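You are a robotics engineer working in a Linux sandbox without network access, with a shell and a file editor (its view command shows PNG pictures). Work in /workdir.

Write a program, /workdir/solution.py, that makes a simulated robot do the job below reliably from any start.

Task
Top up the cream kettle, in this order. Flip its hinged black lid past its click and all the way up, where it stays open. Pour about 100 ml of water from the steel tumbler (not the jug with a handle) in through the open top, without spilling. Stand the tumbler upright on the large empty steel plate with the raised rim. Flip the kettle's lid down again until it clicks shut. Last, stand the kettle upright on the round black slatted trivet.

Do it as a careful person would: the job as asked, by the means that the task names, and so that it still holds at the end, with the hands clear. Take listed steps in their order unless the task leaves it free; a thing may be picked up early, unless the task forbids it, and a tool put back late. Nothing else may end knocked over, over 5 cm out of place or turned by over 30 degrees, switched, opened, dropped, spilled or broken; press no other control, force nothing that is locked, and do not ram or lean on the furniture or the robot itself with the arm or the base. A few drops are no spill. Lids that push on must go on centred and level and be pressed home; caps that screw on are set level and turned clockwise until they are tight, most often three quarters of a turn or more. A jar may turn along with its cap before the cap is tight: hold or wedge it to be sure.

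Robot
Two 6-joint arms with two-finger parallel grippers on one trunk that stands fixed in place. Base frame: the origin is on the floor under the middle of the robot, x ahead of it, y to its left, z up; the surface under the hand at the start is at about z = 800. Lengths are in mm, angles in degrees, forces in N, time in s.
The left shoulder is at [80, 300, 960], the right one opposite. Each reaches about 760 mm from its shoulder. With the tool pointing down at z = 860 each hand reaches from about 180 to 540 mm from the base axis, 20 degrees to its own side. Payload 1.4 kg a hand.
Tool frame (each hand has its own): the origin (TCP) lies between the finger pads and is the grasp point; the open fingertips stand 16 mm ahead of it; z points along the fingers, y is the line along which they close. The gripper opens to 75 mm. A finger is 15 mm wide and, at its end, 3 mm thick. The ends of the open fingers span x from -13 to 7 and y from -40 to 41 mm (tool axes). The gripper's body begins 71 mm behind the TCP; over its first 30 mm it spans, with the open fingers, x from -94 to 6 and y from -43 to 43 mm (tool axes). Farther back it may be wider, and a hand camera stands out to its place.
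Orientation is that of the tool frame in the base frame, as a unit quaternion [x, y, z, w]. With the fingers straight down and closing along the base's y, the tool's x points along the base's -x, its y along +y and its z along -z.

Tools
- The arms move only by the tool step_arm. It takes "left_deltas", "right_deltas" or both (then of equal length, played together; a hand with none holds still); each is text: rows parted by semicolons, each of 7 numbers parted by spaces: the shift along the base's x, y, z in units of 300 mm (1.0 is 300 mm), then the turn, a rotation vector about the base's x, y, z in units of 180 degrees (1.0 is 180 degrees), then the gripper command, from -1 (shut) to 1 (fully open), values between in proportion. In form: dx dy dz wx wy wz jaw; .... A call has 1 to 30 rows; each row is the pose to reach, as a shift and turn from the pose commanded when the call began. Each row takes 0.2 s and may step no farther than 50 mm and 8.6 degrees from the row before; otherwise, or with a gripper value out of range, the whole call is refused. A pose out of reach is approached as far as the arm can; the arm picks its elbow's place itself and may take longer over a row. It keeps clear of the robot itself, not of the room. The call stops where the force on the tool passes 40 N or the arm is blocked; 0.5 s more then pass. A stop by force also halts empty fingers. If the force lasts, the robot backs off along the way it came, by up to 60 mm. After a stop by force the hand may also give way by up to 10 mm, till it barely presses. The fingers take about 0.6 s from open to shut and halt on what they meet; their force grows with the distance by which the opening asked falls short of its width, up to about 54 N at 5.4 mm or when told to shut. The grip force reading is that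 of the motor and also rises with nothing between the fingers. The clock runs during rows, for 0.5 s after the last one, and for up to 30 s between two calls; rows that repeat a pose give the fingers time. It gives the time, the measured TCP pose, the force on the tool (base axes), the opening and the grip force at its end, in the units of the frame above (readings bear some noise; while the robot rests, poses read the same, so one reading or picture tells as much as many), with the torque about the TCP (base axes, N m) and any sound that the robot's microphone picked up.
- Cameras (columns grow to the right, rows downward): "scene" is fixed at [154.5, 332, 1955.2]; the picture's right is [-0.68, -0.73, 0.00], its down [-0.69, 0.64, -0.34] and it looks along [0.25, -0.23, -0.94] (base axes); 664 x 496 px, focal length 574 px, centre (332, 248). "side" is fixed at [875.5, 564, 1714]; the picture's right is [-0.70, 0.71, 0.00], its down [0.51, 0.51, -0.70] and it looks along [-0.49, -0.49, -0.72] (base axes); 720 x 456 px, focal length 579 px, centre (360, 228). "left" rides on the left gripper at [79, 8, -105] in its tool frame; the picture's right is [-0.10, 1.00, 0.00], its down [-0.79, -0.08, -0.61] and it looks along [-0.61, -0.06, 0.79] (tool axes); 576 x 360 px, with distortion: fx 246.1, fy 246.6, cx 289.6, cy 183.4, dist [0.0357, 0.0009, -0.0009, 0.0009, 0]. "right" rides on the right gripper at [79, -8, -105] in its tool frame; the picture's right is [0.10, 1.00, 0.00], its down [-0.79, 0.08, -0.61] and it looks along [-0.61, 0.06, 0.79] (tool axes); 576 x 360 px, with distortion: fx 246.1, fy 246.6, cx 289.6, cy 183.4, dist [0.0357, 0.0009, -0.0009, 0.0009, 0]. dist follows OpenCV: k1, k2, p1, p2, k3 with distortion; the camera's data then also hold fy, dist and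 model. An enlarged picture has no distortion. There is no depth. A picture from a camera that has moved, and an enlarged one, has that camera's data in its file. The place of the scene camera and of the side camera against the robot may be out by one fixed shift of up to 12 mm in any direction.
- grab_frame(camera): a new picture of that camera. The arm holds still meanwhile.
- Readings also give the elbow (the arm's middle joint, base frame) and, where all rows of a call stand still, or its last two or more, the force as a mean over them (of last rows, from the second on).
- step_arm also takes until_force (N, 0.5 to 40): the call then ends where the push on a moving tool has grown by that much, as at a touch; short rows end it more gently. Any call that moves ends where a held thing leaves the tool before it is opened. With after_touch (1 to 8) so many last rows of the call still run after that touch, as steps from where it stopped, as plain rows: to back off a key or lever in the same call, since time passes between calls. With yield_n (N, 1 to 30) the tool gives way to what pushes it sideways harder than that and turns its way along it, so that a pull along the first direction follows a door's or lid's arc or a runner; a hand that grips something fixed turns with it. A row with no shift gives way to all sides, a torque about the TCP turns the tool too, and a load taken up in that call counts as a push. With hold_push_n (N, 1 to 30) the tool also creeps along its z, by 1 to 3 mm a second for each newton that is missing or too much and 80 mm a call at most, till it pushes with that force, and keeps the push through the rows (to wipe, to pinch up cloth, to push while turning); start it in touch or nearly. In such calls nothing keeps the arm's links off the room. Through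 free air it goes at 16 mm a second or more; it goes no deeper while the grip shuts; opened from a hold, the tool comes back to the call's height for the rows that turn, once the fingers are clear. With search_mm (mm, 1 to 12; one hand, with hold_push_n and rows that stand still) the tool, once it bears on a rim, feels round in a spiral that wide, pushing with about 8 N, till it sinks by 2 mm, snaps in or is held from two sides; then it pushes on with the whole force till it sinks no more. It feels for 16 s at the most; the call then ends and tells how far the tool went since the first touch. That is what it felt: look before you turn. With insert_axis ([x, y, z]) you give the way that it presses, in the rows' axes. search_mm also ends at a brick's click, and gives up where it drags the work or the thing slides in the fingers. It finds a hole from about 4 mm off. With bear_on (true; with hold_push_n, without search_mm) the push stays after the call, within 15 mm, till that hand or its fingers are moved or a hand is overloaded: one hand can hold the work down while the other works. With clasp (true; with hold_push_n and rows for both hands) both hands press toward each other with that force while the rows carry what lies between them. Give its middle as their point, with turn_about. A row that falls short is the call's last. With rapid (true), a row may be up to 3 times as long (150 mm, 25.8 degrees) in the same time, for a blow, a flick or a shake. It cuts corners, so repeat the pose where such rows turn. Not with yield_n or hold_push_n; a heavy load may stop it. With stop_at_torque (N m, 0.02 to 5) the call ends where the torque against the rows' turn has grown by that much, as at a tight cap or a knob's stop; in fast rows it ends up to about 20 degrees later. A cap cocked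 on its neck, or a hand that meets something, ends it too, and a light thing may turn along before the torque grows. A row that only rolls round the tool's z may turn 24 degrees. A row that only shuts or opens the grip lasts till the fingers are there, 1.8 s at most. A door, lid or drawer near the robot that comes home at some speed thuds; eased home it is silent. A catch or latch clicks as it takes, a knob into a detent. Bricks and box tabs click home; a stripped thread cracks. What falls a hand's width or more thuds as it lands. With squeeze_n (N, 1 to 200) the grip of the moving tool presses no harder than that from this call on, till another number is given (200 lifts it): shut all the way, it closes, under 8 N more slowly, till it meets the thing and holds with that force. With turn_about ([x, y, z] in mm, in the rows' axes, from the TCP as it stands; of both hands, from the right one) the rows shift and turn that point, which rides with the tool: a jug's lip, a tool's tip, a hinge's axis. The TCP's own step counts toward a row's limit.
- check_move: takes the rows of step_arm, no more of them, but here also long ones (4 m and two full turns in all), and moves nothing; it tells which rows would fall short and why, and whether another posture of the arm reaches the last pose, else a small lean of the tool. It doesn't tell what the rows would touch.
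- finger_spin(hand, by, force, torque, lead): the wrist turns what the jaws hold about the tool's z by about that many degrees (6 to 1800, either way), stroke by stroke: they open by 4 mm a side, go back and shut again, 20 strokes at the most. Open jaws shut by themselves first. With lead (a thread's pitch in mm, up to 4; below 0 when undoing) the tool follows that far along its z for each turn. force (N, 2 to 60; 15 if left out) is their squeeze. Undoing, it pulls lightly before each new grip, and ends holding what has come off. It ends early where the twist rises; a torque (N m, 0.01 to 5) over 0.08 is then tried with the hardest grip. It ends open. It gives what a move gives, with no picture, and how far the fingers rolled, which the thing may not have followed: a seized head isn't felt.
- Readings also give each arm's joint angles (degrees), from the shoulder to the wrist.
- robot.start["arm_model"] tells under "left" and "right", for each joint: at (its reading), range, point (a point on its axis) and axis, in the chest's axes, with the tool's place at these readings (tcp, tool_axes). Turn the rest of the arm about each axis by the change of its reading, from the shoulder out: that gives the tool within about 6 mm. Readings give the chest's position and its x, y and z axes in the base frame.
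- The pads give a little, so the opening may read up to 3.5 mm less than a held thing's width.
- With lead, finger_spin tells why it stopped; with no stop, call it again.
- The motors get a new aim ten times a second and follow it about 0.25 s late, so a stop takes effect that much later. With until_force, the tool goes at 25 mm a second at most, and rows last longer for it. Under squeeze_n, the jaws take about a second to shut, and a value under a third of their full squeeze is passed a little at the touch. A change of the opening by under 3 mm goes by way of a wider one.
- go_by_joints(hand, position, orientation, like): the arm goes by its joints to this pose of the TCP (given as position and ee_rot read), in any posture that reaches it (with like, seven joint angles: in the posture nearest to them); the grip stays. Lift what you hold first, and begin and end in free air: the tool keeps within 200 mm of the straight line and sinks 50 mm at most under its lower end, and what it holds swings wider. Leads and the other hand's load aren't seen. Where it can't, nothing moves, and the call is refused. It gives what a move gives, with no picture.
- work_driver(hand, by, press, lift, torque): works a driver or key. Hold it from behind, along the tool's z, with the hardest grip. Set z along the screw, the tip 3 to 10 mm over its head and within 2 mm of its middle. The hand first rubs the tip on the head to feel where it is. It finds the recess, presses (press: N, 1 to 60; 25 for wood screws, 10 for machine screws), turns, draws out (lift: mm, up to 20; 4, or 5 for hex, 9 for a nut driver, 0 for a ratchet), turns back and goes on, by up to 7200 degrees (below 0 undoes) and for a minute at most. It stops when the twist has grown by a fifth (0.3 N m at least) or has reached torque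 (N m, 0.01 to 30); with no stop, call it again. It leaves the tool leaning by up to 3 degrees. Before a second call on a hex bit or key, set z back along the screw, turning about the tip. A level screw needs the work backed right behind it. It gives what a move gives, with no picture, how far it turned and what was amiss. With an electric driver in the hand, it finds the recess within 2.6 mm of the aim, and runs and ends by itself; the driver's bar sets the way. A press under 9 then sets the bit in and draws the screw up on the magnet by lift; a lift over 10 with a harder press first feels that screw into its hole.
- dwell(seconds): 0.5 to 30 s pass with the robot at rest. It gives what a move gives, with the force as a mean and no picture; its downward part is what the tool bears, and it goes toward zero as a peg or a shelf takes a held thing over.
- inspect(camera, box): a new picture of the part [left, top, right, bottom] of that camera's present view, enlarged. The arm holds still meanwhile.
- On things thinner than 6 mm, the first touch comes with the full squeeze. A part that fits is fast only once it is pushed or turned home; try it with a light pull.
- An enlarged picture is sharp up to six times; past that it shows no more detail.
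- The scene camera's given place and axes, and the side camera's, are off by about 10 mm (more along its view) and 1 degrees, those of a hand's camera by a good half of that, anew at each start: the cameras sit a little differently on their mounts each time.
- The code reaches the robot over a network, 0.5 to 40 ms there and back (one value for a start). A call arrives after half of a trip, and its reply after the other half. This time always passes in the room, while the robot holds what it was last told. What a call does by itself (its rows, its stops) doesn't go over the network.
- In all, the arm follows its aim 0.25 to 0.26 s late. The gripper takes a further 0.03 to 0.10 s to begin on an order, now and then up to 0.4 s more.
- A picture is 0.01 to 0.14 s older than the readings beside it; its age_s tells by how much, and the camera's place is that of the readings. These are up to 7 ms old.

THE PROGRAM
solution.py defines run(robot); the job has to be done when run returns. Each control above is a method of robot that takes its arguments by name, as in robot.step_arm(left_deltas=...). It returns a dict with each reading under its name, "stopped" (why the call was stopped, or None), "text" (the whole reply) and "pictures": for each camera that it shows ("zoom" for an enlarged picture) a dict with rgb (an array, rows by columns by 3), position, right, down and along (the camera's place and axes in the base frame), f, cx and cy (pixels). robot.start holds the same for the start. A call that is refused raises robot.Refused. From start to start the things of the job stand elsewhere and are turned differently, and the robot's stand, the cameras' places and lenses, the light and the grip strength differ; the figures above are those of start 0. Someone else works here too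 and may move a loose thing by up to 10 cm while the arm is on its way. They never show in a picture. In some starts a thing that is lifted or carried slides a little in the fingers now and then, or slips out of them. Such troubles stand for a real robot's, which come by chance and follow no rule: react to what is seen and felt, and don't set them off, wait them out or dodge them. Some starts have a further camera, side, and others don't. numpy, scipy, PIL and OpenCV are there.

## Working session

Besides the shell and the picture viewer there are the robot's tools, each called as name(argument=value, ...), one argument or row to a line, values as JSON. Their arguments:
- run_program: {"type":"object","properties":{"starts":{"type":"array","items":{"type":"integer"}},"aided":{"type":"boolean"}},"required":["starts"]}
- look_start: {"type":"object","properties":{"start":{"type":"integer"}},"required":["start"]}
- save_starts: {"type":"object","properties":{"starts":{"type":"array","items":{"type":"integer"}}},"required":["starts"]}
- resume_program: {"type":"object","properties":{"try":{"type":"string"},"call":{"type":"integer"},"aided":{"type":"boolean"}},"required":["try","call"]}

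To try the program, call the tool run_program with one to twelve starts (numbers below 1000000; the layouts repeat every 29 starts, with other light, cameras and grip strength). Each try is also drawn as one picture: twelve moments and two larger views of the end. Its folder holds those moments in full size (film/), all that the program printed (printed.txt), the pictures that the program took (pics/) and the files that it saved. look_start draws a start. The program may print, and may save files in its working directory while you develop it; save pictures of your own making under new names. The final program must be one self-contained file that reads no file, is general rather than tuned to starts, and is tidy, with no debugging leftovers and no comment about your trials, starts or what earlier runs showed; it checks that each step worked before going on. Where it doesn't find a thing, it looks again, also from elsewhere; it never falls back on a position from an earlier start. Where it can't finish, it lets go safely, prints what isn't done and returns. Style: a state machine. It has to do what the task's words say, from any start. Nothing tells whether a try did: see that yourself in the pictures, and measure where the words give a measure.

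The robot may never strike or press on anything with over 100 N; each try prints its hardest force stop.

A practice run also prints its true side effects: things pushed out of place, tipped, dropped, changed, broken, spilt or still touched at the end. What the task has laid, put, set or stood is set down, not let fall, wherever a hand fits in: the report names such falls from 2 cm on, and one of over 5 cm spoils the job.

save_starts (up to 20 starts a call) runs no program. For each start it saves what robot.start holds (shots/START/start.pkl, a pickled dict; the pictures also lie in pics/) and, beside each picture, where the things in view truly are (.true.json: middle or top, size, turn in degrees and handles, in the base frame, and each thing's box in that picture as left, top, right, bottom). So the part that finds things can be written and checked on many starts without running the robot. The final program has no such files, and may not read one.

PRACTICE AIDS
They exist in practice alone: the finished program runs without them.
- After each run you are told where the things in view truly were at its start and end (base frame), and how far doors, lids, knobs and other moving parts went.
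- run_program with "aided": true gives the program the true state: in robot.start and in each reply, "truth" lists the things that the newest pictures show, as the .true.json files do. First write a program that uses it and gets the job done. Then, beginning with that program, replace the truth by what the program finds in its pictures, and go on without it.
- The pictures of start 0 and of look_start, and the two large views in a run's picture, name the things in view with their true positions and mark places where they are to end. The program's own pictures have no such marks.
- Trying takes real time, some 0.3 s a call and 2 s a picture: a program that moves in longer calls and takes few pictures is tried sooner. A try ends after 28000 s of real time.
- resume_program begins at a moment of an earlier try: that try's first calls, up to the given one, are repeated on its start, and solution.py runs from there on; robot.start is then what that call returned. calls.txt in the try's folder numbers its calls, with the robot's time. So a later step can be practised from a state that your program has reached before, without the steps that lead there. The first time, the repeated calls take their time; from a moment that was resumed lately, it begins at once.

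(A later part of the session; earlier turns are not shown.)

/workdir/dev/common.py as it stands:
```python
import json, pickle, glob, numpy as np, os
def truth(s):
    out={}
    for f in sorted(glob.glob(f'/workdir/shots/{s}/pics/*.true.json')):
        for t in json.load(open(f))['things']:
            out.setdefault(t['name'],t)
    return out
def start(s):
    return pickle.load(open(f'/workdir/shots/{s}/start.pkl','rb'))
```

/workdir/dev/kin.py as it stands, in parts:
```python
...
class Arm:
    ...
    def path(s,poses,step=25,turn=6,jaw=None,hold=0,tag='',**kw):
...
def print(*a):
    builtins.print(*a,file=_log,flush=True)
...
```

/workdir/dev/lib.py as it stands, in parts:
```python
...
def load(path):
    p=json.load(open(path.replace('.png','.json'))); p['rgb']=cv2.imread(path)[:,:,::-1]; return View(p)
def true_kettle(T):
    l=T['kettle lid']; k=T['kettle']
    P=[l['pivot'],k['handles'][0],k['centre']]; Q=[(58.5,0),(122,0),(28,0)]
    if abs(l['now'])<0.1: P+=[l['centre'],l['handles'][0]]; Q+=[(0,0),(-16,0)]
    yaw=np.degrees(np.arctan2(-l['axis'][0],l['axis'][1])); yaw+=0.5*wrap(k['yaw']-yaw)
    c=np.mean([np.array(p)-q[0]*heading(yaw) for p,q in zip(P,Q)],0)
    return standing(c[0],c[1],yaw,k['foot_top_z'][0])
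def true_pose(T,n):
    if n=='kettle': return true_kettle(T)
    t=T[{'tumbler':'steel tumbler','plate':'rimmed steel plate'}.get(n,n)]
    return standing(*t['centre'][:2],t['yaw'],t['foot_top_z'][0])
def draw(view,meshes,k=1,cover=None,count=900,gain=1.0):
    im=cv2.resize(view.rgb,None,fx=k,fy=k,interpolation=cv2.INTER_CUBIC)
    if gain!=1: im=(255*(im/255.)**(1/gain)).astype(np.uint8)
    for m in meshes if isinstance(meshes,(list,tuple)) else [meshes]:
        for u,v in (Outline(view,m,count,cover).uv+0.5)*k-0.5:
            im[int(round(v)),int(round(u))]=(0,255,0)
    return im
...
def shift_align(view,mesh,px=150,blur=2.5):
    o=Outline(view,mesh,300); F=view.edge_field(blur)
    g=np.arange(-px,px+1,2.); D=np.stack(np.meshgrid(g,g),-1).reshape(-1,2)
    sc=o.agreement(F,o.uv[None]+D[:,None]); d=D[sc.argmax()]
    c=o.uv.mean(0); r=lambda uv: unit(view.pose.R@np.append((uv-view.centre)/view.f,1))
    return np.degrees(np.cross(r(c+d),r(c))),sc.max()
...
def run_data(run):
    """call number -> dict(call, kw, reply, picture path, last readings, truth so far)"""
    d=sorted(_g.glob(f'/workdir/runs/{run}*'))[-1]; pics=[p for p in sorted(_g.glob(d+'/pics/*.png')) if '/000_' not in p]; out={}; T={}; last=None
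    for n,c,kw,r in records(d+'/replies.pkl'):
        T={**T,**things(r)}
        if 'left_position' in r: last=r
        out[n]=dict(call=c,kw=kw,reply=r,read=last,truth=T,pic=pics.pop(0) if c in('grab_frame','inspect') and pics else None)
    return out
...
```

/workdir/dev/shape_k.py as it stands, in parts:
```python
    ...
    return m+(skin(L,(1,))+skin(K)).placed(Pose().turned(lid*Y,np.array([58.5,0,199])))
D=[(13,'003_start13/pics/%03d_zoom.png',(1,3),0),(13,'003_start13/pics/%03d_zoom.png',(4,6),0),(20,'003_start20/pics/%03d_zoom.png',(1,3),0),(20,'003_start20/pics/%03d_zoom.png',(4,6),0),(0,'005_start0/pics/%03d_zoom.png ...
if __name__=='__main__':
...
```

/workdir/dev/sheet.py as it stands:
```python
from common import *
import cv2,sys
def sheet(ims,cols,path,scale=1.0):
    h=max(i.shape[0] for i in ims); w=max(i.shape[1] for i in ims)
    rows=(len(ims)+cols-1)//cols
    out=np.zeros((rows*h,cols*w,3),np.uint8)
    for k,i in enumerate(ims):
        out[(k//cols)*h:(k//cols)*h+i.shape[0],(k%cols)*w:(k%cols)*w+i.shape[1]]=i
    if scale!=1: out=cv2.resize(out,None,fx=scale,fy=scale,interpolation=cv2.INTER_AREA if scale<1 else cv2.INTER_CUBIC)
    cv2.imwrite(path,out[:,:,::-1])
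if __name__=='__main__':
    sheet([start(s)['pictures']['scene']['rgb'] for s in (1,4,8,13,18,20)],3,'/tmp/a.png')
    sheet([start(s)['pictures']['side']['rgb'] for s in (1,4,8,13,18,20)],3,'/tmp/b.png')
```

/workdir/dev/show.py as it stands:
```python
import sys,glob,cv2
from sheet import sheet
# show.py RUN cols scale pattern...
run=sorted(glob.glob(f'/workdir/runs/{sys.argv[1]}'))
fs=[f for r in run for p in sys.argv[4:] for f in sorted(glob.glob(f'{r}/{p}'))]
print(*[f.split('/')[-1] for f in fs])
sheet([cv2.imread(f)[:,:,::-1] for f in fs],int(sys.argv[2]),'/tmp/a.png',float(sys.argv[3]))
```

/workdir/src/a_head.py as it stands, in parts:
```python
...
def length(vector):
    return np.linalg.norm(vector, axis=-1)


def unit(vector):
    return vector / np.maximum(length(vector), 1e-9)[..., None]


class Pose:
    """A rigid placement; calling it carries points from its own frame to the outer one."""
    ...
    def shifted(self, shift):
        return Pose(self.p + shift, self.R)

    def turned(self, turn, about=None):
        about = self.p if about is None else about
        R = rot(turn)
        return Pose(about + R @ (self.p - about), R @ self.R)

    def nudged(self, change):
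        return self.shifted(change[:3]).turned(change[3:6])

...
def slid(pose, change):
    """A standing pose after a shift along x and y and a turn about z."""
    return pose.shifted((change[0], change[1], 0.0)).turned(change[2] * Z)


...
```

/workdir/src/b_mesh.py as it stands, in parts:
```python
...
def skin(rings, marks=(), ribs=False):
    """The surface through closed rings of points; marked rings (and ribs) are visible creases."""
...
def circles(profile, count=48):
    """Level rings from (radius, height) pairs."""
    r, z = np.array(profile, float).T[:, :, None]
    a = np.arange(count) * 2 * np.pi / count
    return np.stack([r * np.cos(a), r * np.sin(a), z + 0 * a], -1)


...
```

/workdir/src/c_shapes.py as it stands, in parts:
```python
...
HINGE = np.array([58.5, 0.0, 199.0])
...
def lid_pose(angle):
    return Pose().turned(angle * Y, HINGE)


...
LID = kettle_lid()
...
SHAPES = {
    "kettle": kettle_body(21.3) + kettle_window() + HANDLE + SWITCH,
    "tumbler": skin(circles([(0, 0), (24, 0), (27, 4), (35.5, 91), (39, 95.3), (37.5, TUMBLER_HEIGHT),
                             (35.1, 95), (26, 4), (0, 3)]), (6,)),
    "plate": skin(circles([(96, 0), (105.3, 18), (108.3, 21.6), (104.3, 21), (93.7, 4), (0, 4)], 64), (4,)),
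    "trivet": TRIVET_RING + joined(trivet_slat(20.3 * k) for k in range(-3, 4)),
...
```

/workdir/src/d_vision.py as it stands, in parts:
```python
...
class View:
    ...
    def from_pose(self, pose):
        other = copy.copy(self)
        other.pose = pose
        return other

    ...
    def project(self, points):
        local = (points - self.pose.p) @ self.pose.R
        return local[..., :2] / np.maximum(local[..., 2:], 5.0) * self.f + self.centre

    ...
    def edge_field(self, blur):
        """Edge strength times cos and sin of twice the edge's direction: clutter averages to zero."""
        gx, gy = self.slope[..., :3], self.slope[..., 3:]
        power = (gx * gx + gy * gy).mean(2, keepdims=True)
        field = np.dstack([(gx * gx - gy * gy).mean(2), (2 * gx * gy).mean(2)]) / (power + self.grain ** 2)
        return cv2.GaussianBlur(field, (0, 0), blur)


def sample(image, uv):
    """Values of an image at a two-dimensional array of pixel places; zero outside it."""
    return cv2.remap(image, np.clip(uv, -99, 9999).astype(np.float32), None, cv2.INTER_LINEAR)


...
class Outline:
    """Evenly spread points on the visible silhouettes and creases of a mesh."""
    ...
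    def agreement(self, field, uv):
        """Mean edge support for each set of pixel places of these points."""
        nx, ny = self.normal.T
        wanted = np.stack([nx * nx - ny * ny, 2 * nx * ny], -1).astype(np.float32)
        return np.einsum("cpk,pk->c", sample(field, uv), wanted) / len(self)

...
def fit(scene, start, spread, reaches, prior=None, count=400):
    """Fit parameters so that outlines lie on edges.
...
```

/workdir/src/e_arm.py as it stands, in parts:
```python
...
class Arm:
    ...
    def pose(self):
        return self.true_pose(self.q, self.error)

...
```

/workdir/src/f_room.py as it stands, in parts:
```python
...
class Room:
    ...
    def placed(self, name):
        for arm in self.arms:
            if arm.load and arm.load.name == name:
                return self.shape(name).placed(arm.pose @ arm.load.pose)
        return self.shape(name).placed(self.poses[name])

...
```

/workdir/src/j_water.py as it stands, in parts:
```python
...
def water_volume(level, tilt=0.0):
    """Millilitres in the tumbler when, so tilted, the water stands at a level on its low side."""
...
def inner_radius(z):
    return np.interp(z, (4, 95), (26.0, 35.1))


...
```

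View /tmp/a.png

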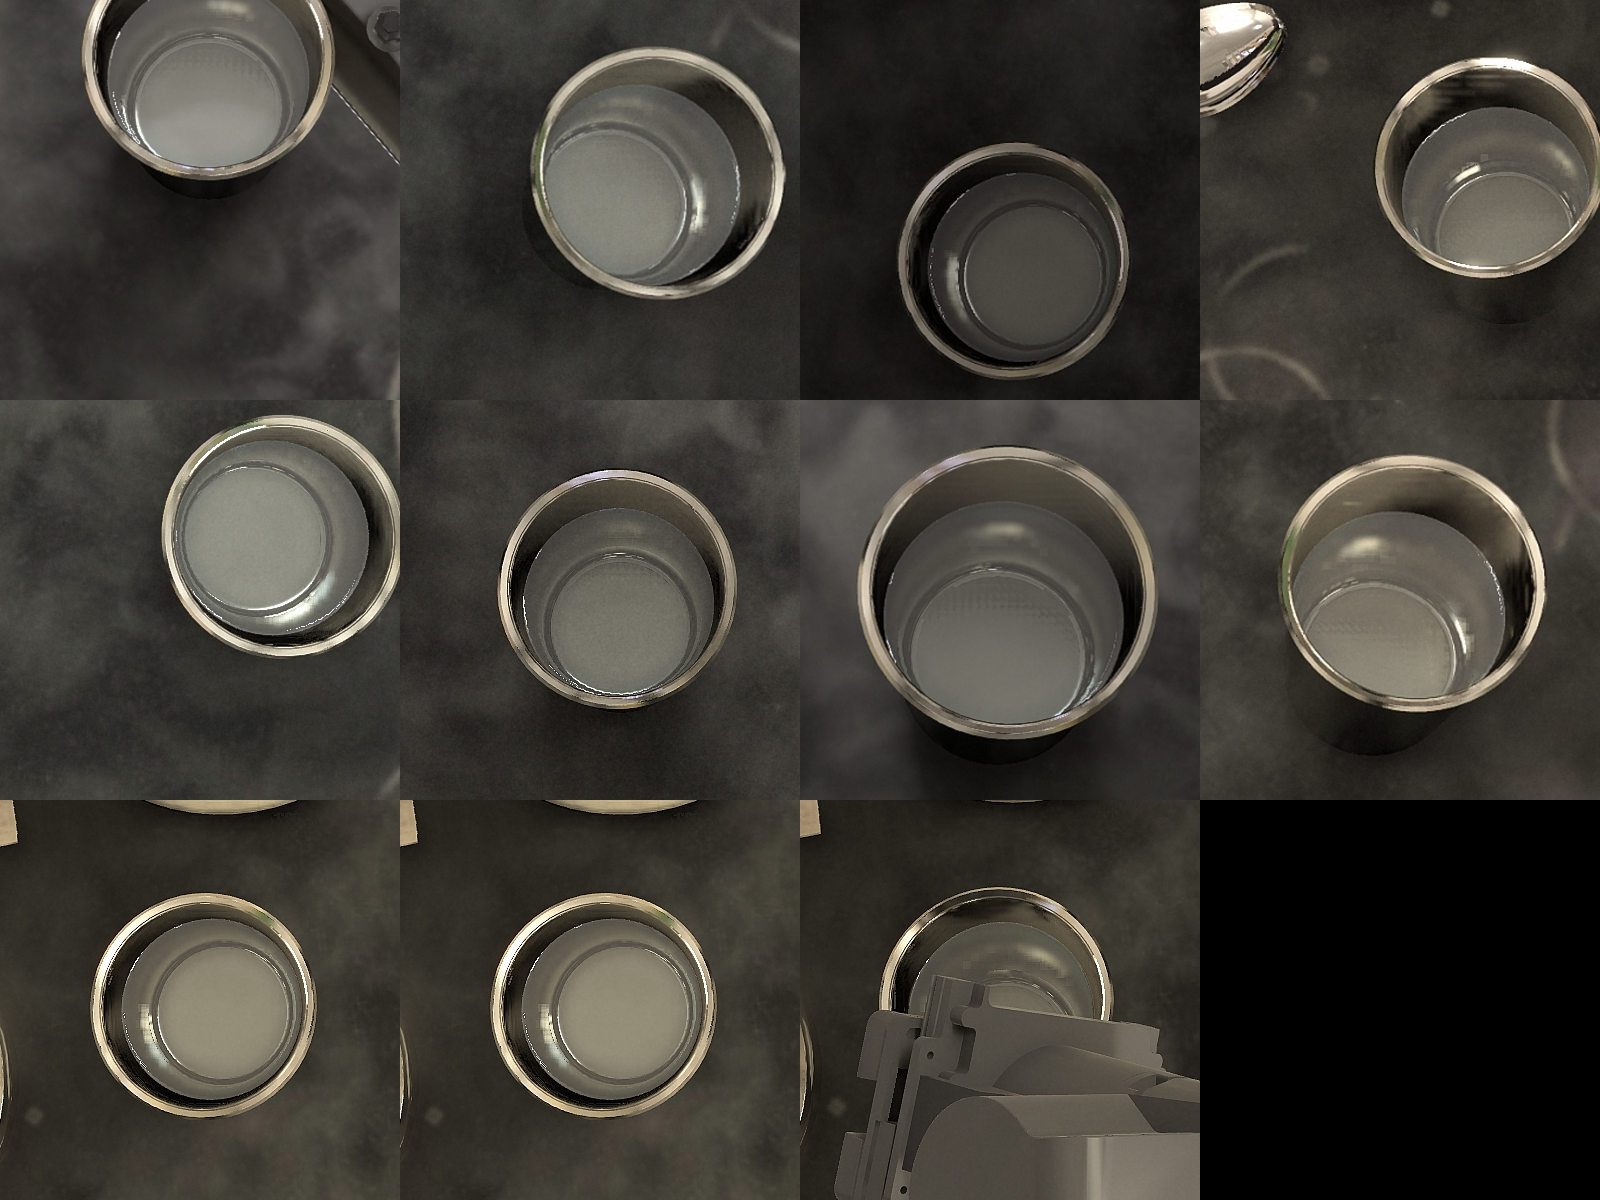

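```bash
cd /workdir && cat > /tmp/lv.py <<'E'
import sys,glob; sys.path.insert(0,'dev')
from lib import *
P="""003_start13/pics/002 003_start20/pics/002 008_start22/pics/010 008_start38/pics/010 008_start4/pics/010 008_start9/pics/010 009_start1/pics/006 009_start8/pics/006 010_start24/pics/006""".split()
ims=[]
for p in P:
    v=load('runs/'+p+'_zoom.png'); s=int(p.split('start')[1].split('/')[0]); pose=true_pose(truth(s),'tumbler'); m=SHAPES['tumbler']
    t,sc=shift_align(v,m.placed(pose)); v=v.from_pose(v.pose.turned(t))
    x,sup=fit(lambda x:[(v,m.placed(pose.shifted(x)),None)],np.zeros(3),(8,8,15),(3,2,1.5,1,.7),count=600); pose=pose.shifted(x)
    levels=np.arange(3,96,0.5)
    rings=pose(circles(np.c_[inner_radius(levels),levels],180))
    uv=v.project(rings); 
    up=(pose.p[2]+96-rings[...,2])/(v.pose.p[2]-rings[...,2]); vis=length((rings+up[...,None]*(v.pose.p-rings)-pose.p)[...,:2])<34
    n=unit(uv-uv.mean(1,keepdims=True)); F=sample(v.edge_field(0.7),uv)
    a=(F[...,0]*(n[...,0]**2-n[...,1]**2)+F[...,1]*2*n[...,0]*n[...,1])
    sc=(a*vis).sum(1)/np.maximum(vis.sum(1),30)
    g=sample(v.slope,uv); gr=(g[...,:3]*n[...,:1]+g[...,3:]*n[...,1:]); sg=-np.tanh(gr[...,2]/v.grain)
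    s2=(sg*vis).sum(1)/np.maximum(vis.sum(1),30)
    pk=lambda sc:[(levels[i],round(sc[i],2)) for i in np.argsort(-sc) if sc[i]==sc[max(i-5,0):i+6].max()][:4]
    L=pk(s2)[0][0]
    print(s,x.round(1),sup.round(2),'view',round(np.degrees(np.arccos(unit(v.pose.p-pose.p)[2]))),np.array(pk(sc)).tolist(),np.array(pk(s2)).tolist(),round(water_volume(L)))
    ims.append(cv2.resize(sample(v.rgb,uv)[::-1],None,fx=2,fy=2))
sheet(ims,3,'/tmp/a.png')
E
python3 /tmp/lv.py
```

```text
13 [ 1.6  2.1 11.2] [0.9] view 12 [[64.5, 0.86], [16.0, 0.71], [7.5, 0.58], [3.0, 0.53]] [[64.5, 1.0], [21.0, 0.63], [6.0, 0.51], [50.5, 0.32]] 162
20 [-0.7 -2.2  8.2] [0.9] view 12 [[65.0, 0.83], [8.0, 0.66], [16.0, 0.64], [24.0, 0.45]] [[65.0, 0.99], [22.0, 0.76], [7.5, 0.56], [47.0, 0.22]] 164
22 [-0.  -0.4 -4.4] [0.9] view 6 [[65.0, 0.84], [3.0, 0.63], [14.5, 0.57], [89.0, 0.48]] [[64.5, 1.0], [28.5, 0.7], [3.0, 0.42], [92.5, 0.0]] 162
38 [ 2.1 -0.2 -6.2] [0.8] view 19 [[65.5, 0.82], [11.0, 0.61], [93.0, 0.46], [76.5, 0.34]] [[65.0, 1.0], [14.0, 0.45], [45.5, 0.43], [22.5, 0.27]] 164
4 [ 0.8 -3.7 27.3] [0.9] view 6 [[63.5, 0.83], [3.0, 0.59], [13.5, 0.52], [84.5, 0.45]] [[63.0, 1.0], [29.0, 0.51], [3.0, 0.39], [44.5, 0.31]] 157
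9 [1.5 1.1 8. ] [0.9] view 9 [[65.0, 0.8], [16.5, 0.65], [7.0, 0.48], [82.5, 0.24]] [[65.0, 1.0], [22.0, 0.63], [6.0, 0.4], [47.0, 0.22]] 164
1 [-1.2 -0.  -5.3] [0.9] view 13 [[65.5, 0.87], [18.5, 0.63], [7.0, 0.53], [11.5, 0.5]] [[65.5, 1.0], [25.0, 0.61], [12.5, 0.37], [47.5, 0.35]] 165
8 [ 0.2 -3.1  8.6] [0.9] view 18 [[65.0, 0.86], [8.5, 0.65], [17.5, 0.32], [92.5, 0.28]] [[64.5, 1.0], [11.0, 0.69], [23.5, 0.41], [44.5, 0.35]] 162
24 [-2.1  0.8 20.7] [0.9] view 5 [[63.5, 0.87], [11.0, 0.79], [90.0, 0.58], [28.5, 0.55]] [[63.0, 1.0], [27.0, 0.81], [89.5, 0.31], [93.5, 0.0]] 157
```

```bash
cd /workdir && grep -v ' mv ' runs/011_start24/log.txt | cut -c1-220; python3 dev/show.py '011*' 3 0.7 'f*kettle0*'
```

```text
[0 0s] ===== survey
[3 7s] candidate kettle 0.44
[4 7s] measure kettle [525.7  15.5 800.  -90.1   0. ] sup 0.59 share 1.0 TRUE [520.   16.8 800.  -90.    0.   -0. ]
[4 7s] candidate tumbler 0.68
[5 7s] measure tumbler [549.1 170.7 800.   -0.1   0. ] sup 0.98 share 1.0 TRUE [542. 171. 800. -22.   0.]
[5 7s] candidate plate 0.58
[6 7s] measure plate [457.5 420.1 800.   -0.5   0. ] sup 0.69 share 1.0 TRUE [450. 414. 800. -87.   0.]
[6 7s] candidate trivet 0.62
[7 7s] measure trivet [ 485.  -213.6  800.    89.9    0. ] sup 0.83 share 0.97 TRUE [ 480. -210.  800.  -90.    0.]
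[7 7s] survey [ -7.7   4.3 -23.2   0.3   0.9  -0.4] [88.1 72.1 96.8 91.4 94.4]
[7 7s]    kettle [520.9  18.2 800.  -90.3   0. ] TRUE [520.   16.8 800.  -90.    0.   -0. ]
[7 7s]    tumbler [542.7 170.5 800.    0.6   0. ] TRUE [542. 171. 800. -22.   0.]
[7 7s]    plate [450.8 413.8 800.    0.1   0. ] TRUE [450. 414. 800. -87.   0.]
[7 7s]    trivet [ 480.3 -210.5  800.    89.9    0. ] TRUE [ 480. -210.  800.  -90.    0.]
[7 7s] ===== calibrate
[11 17s] mount [12.1 16.6 -8.3  0.4  0.1 -0.1] [94.8 97.5]
[17 30s] rough [ 1.2  1.2 -0.7  1.3  2.3 -0.5  0.   0.   0. ] [np.float64(0.78), np.float64(0.76), np.float64(0.73)]
[17 30s] fit_arm left ['kettle'] [ 1.3  0.9 -0.1  0.9  2.3  0.1 -0.1  0.4  0.3] [60.  54.7 46.1]
[17 30s] fit_arm left ['kettle', 'tumbler', 'plate', 'trivet'] [ 1.4  0.6  0.4  0.4  2.4  0.3 -0.3  0.6 -0.2] [58.1 66.4 54.8]
[22 38s] mount [-10.8  -0.7   4.2  -0.   -0.1   0. ] [95.2 97.5]
[28 51s] rough [-1.5  2.5 -1.9  4.4 -0.   1.3  0.   0.   0. ] [np.float64(0.79), np.float64(0.77), np.float64(0.59)]
[28 51s] fit_arm right ['kettle'] [-1.6  1.3  0.3  2.6 -0.3  0.5  0.7 -0.1  0.8] [51.6 52.3 48.5]
[28 51s] fit_arm right ['kettle', 'tumbler', 'plate', 'trivet'] [-2.1  0.1  2.2  1.1 -0.6 -0.3 -0.1 -0.8 -0.1] [38.1 55.5 43.9]
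[29 55s] ===== open_lid
[29 55s] plan swing the lid right 0 margin 27 clear [27, 47, 50, 41, 50, 50] az/pitch [(25, 38), (63, -5)]
[31 59s] fit_arm right ['kettle'] [-2.1  0.1  2.2  1.1 -0.6 -0.3 -0.8  2.  -0.5] [45.9]
[41 80s] swung kettle [520.9  18.2 800.  -90.3   0. ] TRUE [524.   14.8 800.  -82.    0.   80.8]
[45 88s] measure kettle [524.5  17.6 800.  -88.7   0. ] sup 0.57 share 1.0 TRUE [524.   14.8 800.  -82.    0.   74.6]
[45 88s] ===== take_tumbler
[46 88s] measure tumbler [542.7 170.5 800.    1.3   0. ] sup 0.99 share 1.0 TRUE [542. 171. 800. -22.   0.]
[46 88s] plan take the tumbler left 2 margin 41 clear [36, 30, 31] az/pitch [(-31, 32), (-31, 32)]
[48 92s] fit_arm left ['tumbler'] [ 1.4  0.6  0.4  0.4  2.4  0.3  2.3 -0.5  2.3] [85.7]
[50 96s] reached tumbler [542.7 170.5 800.    1.3   0. ] TRUE [542. 171. 800. -23.   0.]
[51 97s] gripped tumbler [542.7 170.5 800.    1.3   0. ] TRUE [542. 171. 800. -22.   0.]
[52 99s] weigh 2.87
[57 102s] see_load tumbler [546.5 172.3 842.8   1.9   1.7] [-1.4  0.9 -0.8  0.7 -0.3 -0.1 -0.6  0.2 -0.1] [95.7 74.9] TRUE [545. 171. 841. -22.   1.]
[57 102s] ===== pour
[57 102s] plan pour left 6 margin 37 clear [29, 22, 19, 21] az/pitch [(-41, 35), (-16, 19)]
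[60 107s] see_load tumbler [ 589.6   76.9 1041.1  -30.8   25.1] [ 0.1 -0.3 -0.1 -1.6 -0.5 -0.7  0.4 -0.2  0.1] [66.2 81.5] TRUE [ 569.   64. 1022.  -52.   25.]
[68 121s] see_load tumbler [ 613.1   98.9 1039.8  -38.4   65. ] [-1.   1.1  0.3 -1.5 -0.9 -0.3  1.6  1.5  0.1] [87.7 87.6] TRUE [579.  68. 997. -50.  65.]
[69 125s] ===== place_tumbler
[70 125s] measure plate [450.8 413.8 800.   -0.6   0. ] sup 0.94 share 1.0 TRUE [450. 414. 800. -87.   0.]
[73 130s] see_load tumbler [458.2 414.2 841.   28.3   1.2] [ 4.8 -1.1 -4.7 -0.4  0.7 -0.4 -1.6 -0.8 -0.2] [91.7 71. ] TRUE [458. 415. 846.   1.   2.]
[77 136s] set down tumbler [454.7 415.3 797.4  30.1   1. ] TRUE [452. 414. 804.   2.   0.]
[81 142s] measure tumbler [452.9 413.1 805.   30.2   0. ] sup 0.94 share 1.0 TRUE [452. 414. 804.   2.   0.]
[81 142s] ===== shut_lid
[82 142s] measure kettle [524.5  16.9 800.  -81.7   0. ] sup 0.53 share 1.0 TRUE [524.   14.8 800.  -82.    0.   -0. ]
[82 142s] plan swing the lid right 0 margin 26 clear [42, 50, 47, 28, 50, 50] az/pitch [(55, -5), (24, 38)]
[84 147s] fit_arm right ['kettle'] [-2.1  0.1  2.2  1.1 -0.6 -0.3 -0.6 -0.1 -0.2] [17.9]
[84 147s] END cpu 16.3
f004_kettle0.jpg f045_kettle0.jpg f082_kettle0.jpg
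```

View /tmp/a.png

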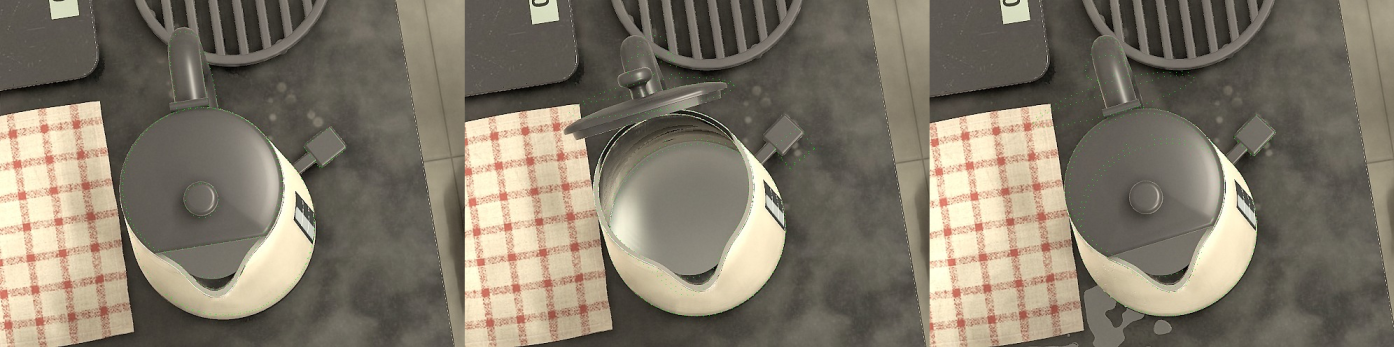

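```bash
cd /workdir && cat > /tmp/la.py <<'E'
import sys,glob; sys.path.insert(0,'dev')
from lib import *
for r in ('011','013'):
    D=run_data(r)
    print([(n,d['reply'].get('time'),d['truth']['kettle lid']['now']) for n,d in D.items() if (n>32 or r=='013') and d['call']!='inspect'])
D=run_data('011')
for n in (4,45,82):
    d=D[n]; v=load(d['pic']); v=v.from_pose(v.pose.nudged(np.r_[-7.6,4.3,-23.3,.3,.9,-.4])); K=true_kettle(d['truth'])
    m=SHAPES['kettle']
    x,s=fit(lambda x:[(v,m.placed(slid(K,x)),None)],np.zeros(3),(8,8,4),(5,3,2,1.5,1.2),count=600); K=slid(K,x); print(x,s)
    t=time.time(); F=v.edge_field(1.5); sc=[]
    for a in range(0,85,2):
        o=Outline(v,LID.placed(K@lid_pose(a)),300,m.placed(K)); sc.append(o.agreement(F,o.uv[None])[0])
    print(np.round(np.array(sc)*100).astype(int),time.time()-t)
E
python3 /tmp/la.py; grep ' mv ' runs/011_start24/log.txt | sed -n 16,32p | cut -c1-200; cat runs/011_start24/calls.txt | sed -n 40,45p | cut -c1-300
```

```text
[(33, 62.0, -0.0), (34, 63.1, -0.0), (35, 64.3, -0.0), (36, 66.2, -0.0), (37, 67.4, -0.0), (38, 68.5, -0.0), (39, 71.8, -0.0), (40, 78.4, 80.0), (41, 80.0, 80.8), (42, 81.4, 77.6), (43, 83.3, 74.6), (44, 88.0, 74.6), (47, 92.1, 74.6), (49, 93.6, 74.6), (50, 95.5, 74.6), (51, 96.9, 74.6), (52, 98.8, 74.6), (53, 99.9, 74.6), (54, 101.1, 74.6), (55, 102.2, 74.6), (58, 107.2, 74.6), (61, 109.5, 74.6), (62, 110.8, 74.6), (63, 111.9, 74.6), (64, 113.0, 74.6), (65, 118.8, 74.5), (66, 121.3, 74.4), (69, 125.3, 74.2), (71, 129.9, -0.0), (74, 131.8, -0.0), (75, 133.3, -0.0), (76, 134.9, -0.0), (77, 136.2, -0.0), (78, 137.4, -0.0), (79, 139.3, -0.0), (80, 142.1, -0.0), (83, 147.1, -0.0)]
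[(0, 88.0, 74.6), (1, None, 74.6), (2, None, 74.6), (3, None, 74.6), (4, 91.7, 74.6), (6, 93.1, 74.6), (7, 94.7, 74.6), (8, 96.0, 74.6), (9, 97.3, 74.6), (10, 98.7, 74.6), (11, 100.8, 74.6), (14, 104.9, 74.6), (15, 106.4, 74.6), (16, 109.5, 74.6), (18, 112.1, 74.5), (20, 114.3, 74.4), (22, 116.9, 74.3), (25, 120.5, 55.0), (26, None, 54.9)]
[ 1.   1.6 -0.1] [0.9]
[55 60 62 58 51 42 33 29 25 20 18 16 15 15 12 13 12 10  6  5  2  2  2  3  4  5  3  1 -2 -3 -3 -3 -4 -4 -3 -3 -1  2  1 -3 -5 -3 -7] 0.2923722267150879
[ 1.   2.5 -0.1] [0.8]
[34 31 32 29 30 27 25 24 20 19 16 11  9  7  4  3  2  3  1  0  2  1  2 -1  1  2  0 -3 -1  2  2  6 11 13 19 18 15 19 28 29 17 19 11] 0.3063850402832031
[ 0.8  1.7 -0.1] [0.9]
[57 62 62 58 51 40 31 28 24 20 16 14 13 13 10 11  7  6  2  2 -3 -1  0  2  2  3  2 -1 -1 -4 -4 -5 -3 -4 -2 -3 -2  2 -1  0 -3 -2  6] 0.287015438079834
[32 61s]    mv r [ 482.6   17.5 1055. ] e [ 0.7  1.2 -1.5] [-0.2  0.2 -0.1] F [-5.  -3.1 -3.1] gap 55.8 w 
[33 62s]    mv r [ 482.5   17.  1053.6] e [ 0.6  0.7 -3. ] [-0.3  0.3 -0.2] F [-0.6  0.4 -1. ] gap 55.8 w 
[34 63s]    mv r [ 482.7   16.7 1053.7] e [ 0.8  0.4 -2.9] [0.2 0.1 0.2] F [3.2 3.7 1.9] gap 55.8 w 
[35 64s]    mv r [ 481.2   15.8 1057.3] e [-0.8 -0.5  0.7] [-0.  -0.2  0.1] F [-0.2 -1.2 -2.5] gap 55.8 w 
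[36 66s]    mv r [ 512.6   30.9 1035.6] e [-1.9 -0.3  7. ] [ 0.4 -0.6 -0.2] F [-5.9 -3.7 -2.4] gap 55.8 w 
[37 67s]    mv r [ 516.4   31.9 1031. ] e [1.9 0.7 2.5] [ 0.2 -0.1  0.1] F [-3.5 -1.9 -2.3] gap 55.8 w 
[38 68s]    mv r [ 515.    31.3 1024.6] e [ 0.5  0.  -3.9] [-0.3  0.2 -0.1] F [1.1 1.9 0.8] gap 55.8 w 
[39 72s]    mv r [ 518.5   26.2 1023.9] e [ 4.  -5.1 -4.7] [-0.9 -0.5 -1. ] F [1.9 0.7 1.3] gap 23.1 w 
[40 78s]    mv r [ 520.1  -66.3 1076.9] e [ 3.6 -0.6  2.8] [ 0.1 -0.6 -1.6] F [ 0.7 -0.1  3.1] gap 23.1 w 
[41 80s]    mv r [ 520.   -67.4 1076.6] e [ 3.6 -1.8  2.5] [ 1.  -0.5 -1.5] F [-0.3 -1.3  1.8] gap 23.1 w 
[42 81s]    mv r [ 515.5  -66.2 1075.9] e [-0.9 -0.6  1.8] [ 0.6 -0.7 -0.1] F [-0.2 -0.9  2.5] gap 56.1 w 
[43 83s]    mv r [ 483.4 -117.  1061.3] e [-2.4  6.2 -4.9] [0.5 0.9 1. ] F [ 3.9  0.3 -1.1] gap 56.1 w 
[44 88s]    mv r [ 243.6 -299.8 1084. ] e [-1.4  0.2  4. ] [-0.8  0.4  0.5] F [ 0.5 -0.7 -1.4] gap 56.1 w 
[47 92s]    mv l [487.8 202.7 860.5] e [ 0.8 -1.3  0.5] [ 0.2 -0.  -0. ] F [-3.5  0.8  1.4] gap 75.1 w 
[49 94s]    mv l [504.3 194.1 857.1] e [0.6 0.2 0.1] [-0.1 -0.2 -0.2] F [-6.   1.5  1.2] gap 75.1 w 
[50 96s]    mv l [543.3 170.  850.6] e [ 0.6 -0.5  0.6] [ 0.2 -0.1  0.2] F [-3.6  1.8  0.3] gap 75.1 w 
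[51 97s]    mv l [543.3 169.7 850.6] e [ 0.6 -0.8  0.6] [0.3 0.2 0.4] F [-3.   0.8  0.4] gap 74.1 w 
40 78.4 s step_arm
41 80.0 s step_arm
42 81.4 s step_arm
43 83.3 s step_arm
44 88.0 s step_arm
45 88.0 s inspect
```

```bash
cd /workdir && cat > /tmp/la.py <<'E'
import sys,glob; sys.path.insert(0,'dev')
from lib import *
D=run_data('011'); ims=[]
for n,a in ((45,74.6),(82,0)):
    d=D[n]; v=load(d['pic']); v=v.from_pose(v.pose.nudged(np.r_[-7.6,4.3,-23.3,.3,.9,-.4])); K=true_kettle(d['truth'])
    m=SHAPES['kettle']
    x,s=fit(lambda x:[(v,m.placed(slid(K,x)),None)],np.zeros(3),(8,8,4),(5,3,2,1.5,1.2),count=600); K=slid(K,x); print(x,s)
    im=draw(v,LID.placed(K@lid_pose(a)),3,m.placed(K),900,1.5); ims.append(im[100:1250,350:1250])
sheet(ims,2,'/tmp/a.png')
E
python3 /tmp/la.py
```

```text
[ 1.   2.5 -0.1] [0.8]
[ 0.8  1.7 -0.1] [0.9]
```

View /tmp/a.png

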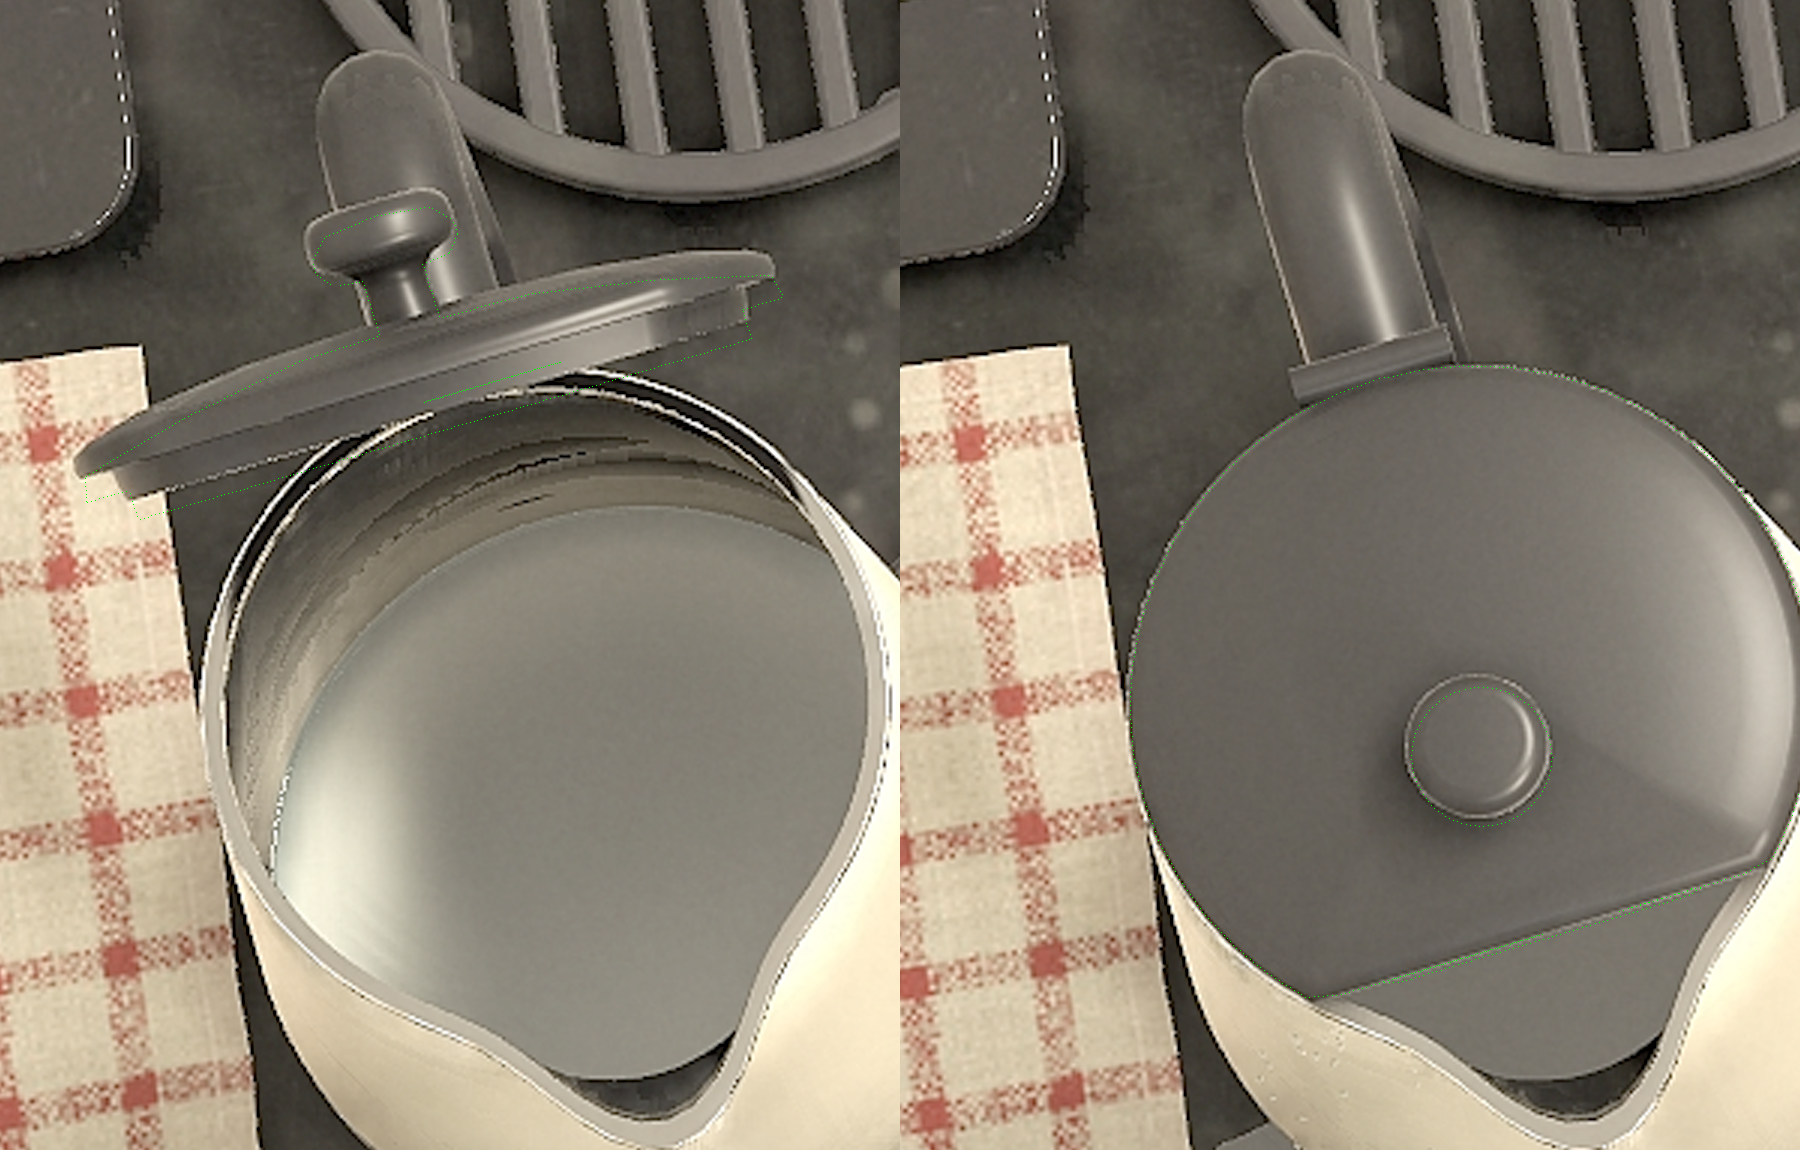

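```bash
cd /workdir && cat > /tmp/la.py <<'E'
import sys,glob; sys.path.insert(0,'dev')
from lib import *
D=run_data('011'); ims=[]; V=[]
m=SHAPES['kettle']
for n,a in ((45,74.6),(82,0),(4,0)):
    d=D[n]; v=load(d['pic']); v=v.from_pose(v.pose.nudged(np.r_[-7.6,4.3,-23.3,.3,.9,-.4])); K=true_kettle(d['truth'])
    x,s=fit(lambda x:[(v,m.placed(slid(K,x)),None)],np.zeros(3),(8,8,4),(5,3,2,1.5,1.2),count=600); K=slid(K,x); V.append((v,K,a))
d=D[31]; v=load(d['pic']); K=true_kettle(d['truth']); full=m+LID
t,_=shift_align(v,full.placed(K)); v=v.from_pose(v.pose.turned(t))
x,s=fit(lambda x:[(v,full.placed(K.nudged(x)),None)],np.zeros(6),(20,20,20,4,4,4),(20,15,10,8,5,3,2,1.5,1.2,1),count=900); print(x,s); V.append((v,K.nudged(x),0))
def lid(p):
    dome = circles([(0, 192+p[6]), (52, 192+p[6]), (52, 197), (59, 197), (58, 201+p[7]), (40, 205.5+p[7]), (20, 209+p[7]), (0, 209.5+p[7])])+(p[2],0,p[3])
    dome[..., 0] = np.maximum(dome[..., 0], -43.0+p[8])
    knob = circles([(5, 205), (5, 218.2), (9.7+p[9], 218.7), (11.7+p[9], 221.2), (11.7+p[9], 223.5+p[10]), (8.7+p[9], 226.5+p[10]), (0, 227.5+p[10])], 24)
    return skin(dome) + skin(knob + (-15.5+p[4],0,p[5]))
def scene(p): return [(v,lid(p).placed(K@Pose().turned(a*Y,HINGE+(p[0],0,p[1]))),m.placed(K)) for v,K,a in V]
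p,s=fit(scene,[2,0,0,1,2,1,0,0,0,0,0],[1,.05]+[1]*9,(2,1.5,1.2,1,.8,.6),count=900); print(p.round(2),s)
sheet([draw(v,mm,2,c,900,1.5)[:720,200:1000] for v,mm,c in (scene(p)[0],scene(p)[3])],2,'/tmp/a.png')
E
python3 /tmp/la.py
```

```text
[-4.6 -2.8  8.  -0.2 -2.  -2.3] [0.8]
[ 3.8 -0.   0.4  0.1  2.2  0.  -0.8 -0.3  0.4  0.7 -0.4] [0.7 0.8 0.8 0.7]
```

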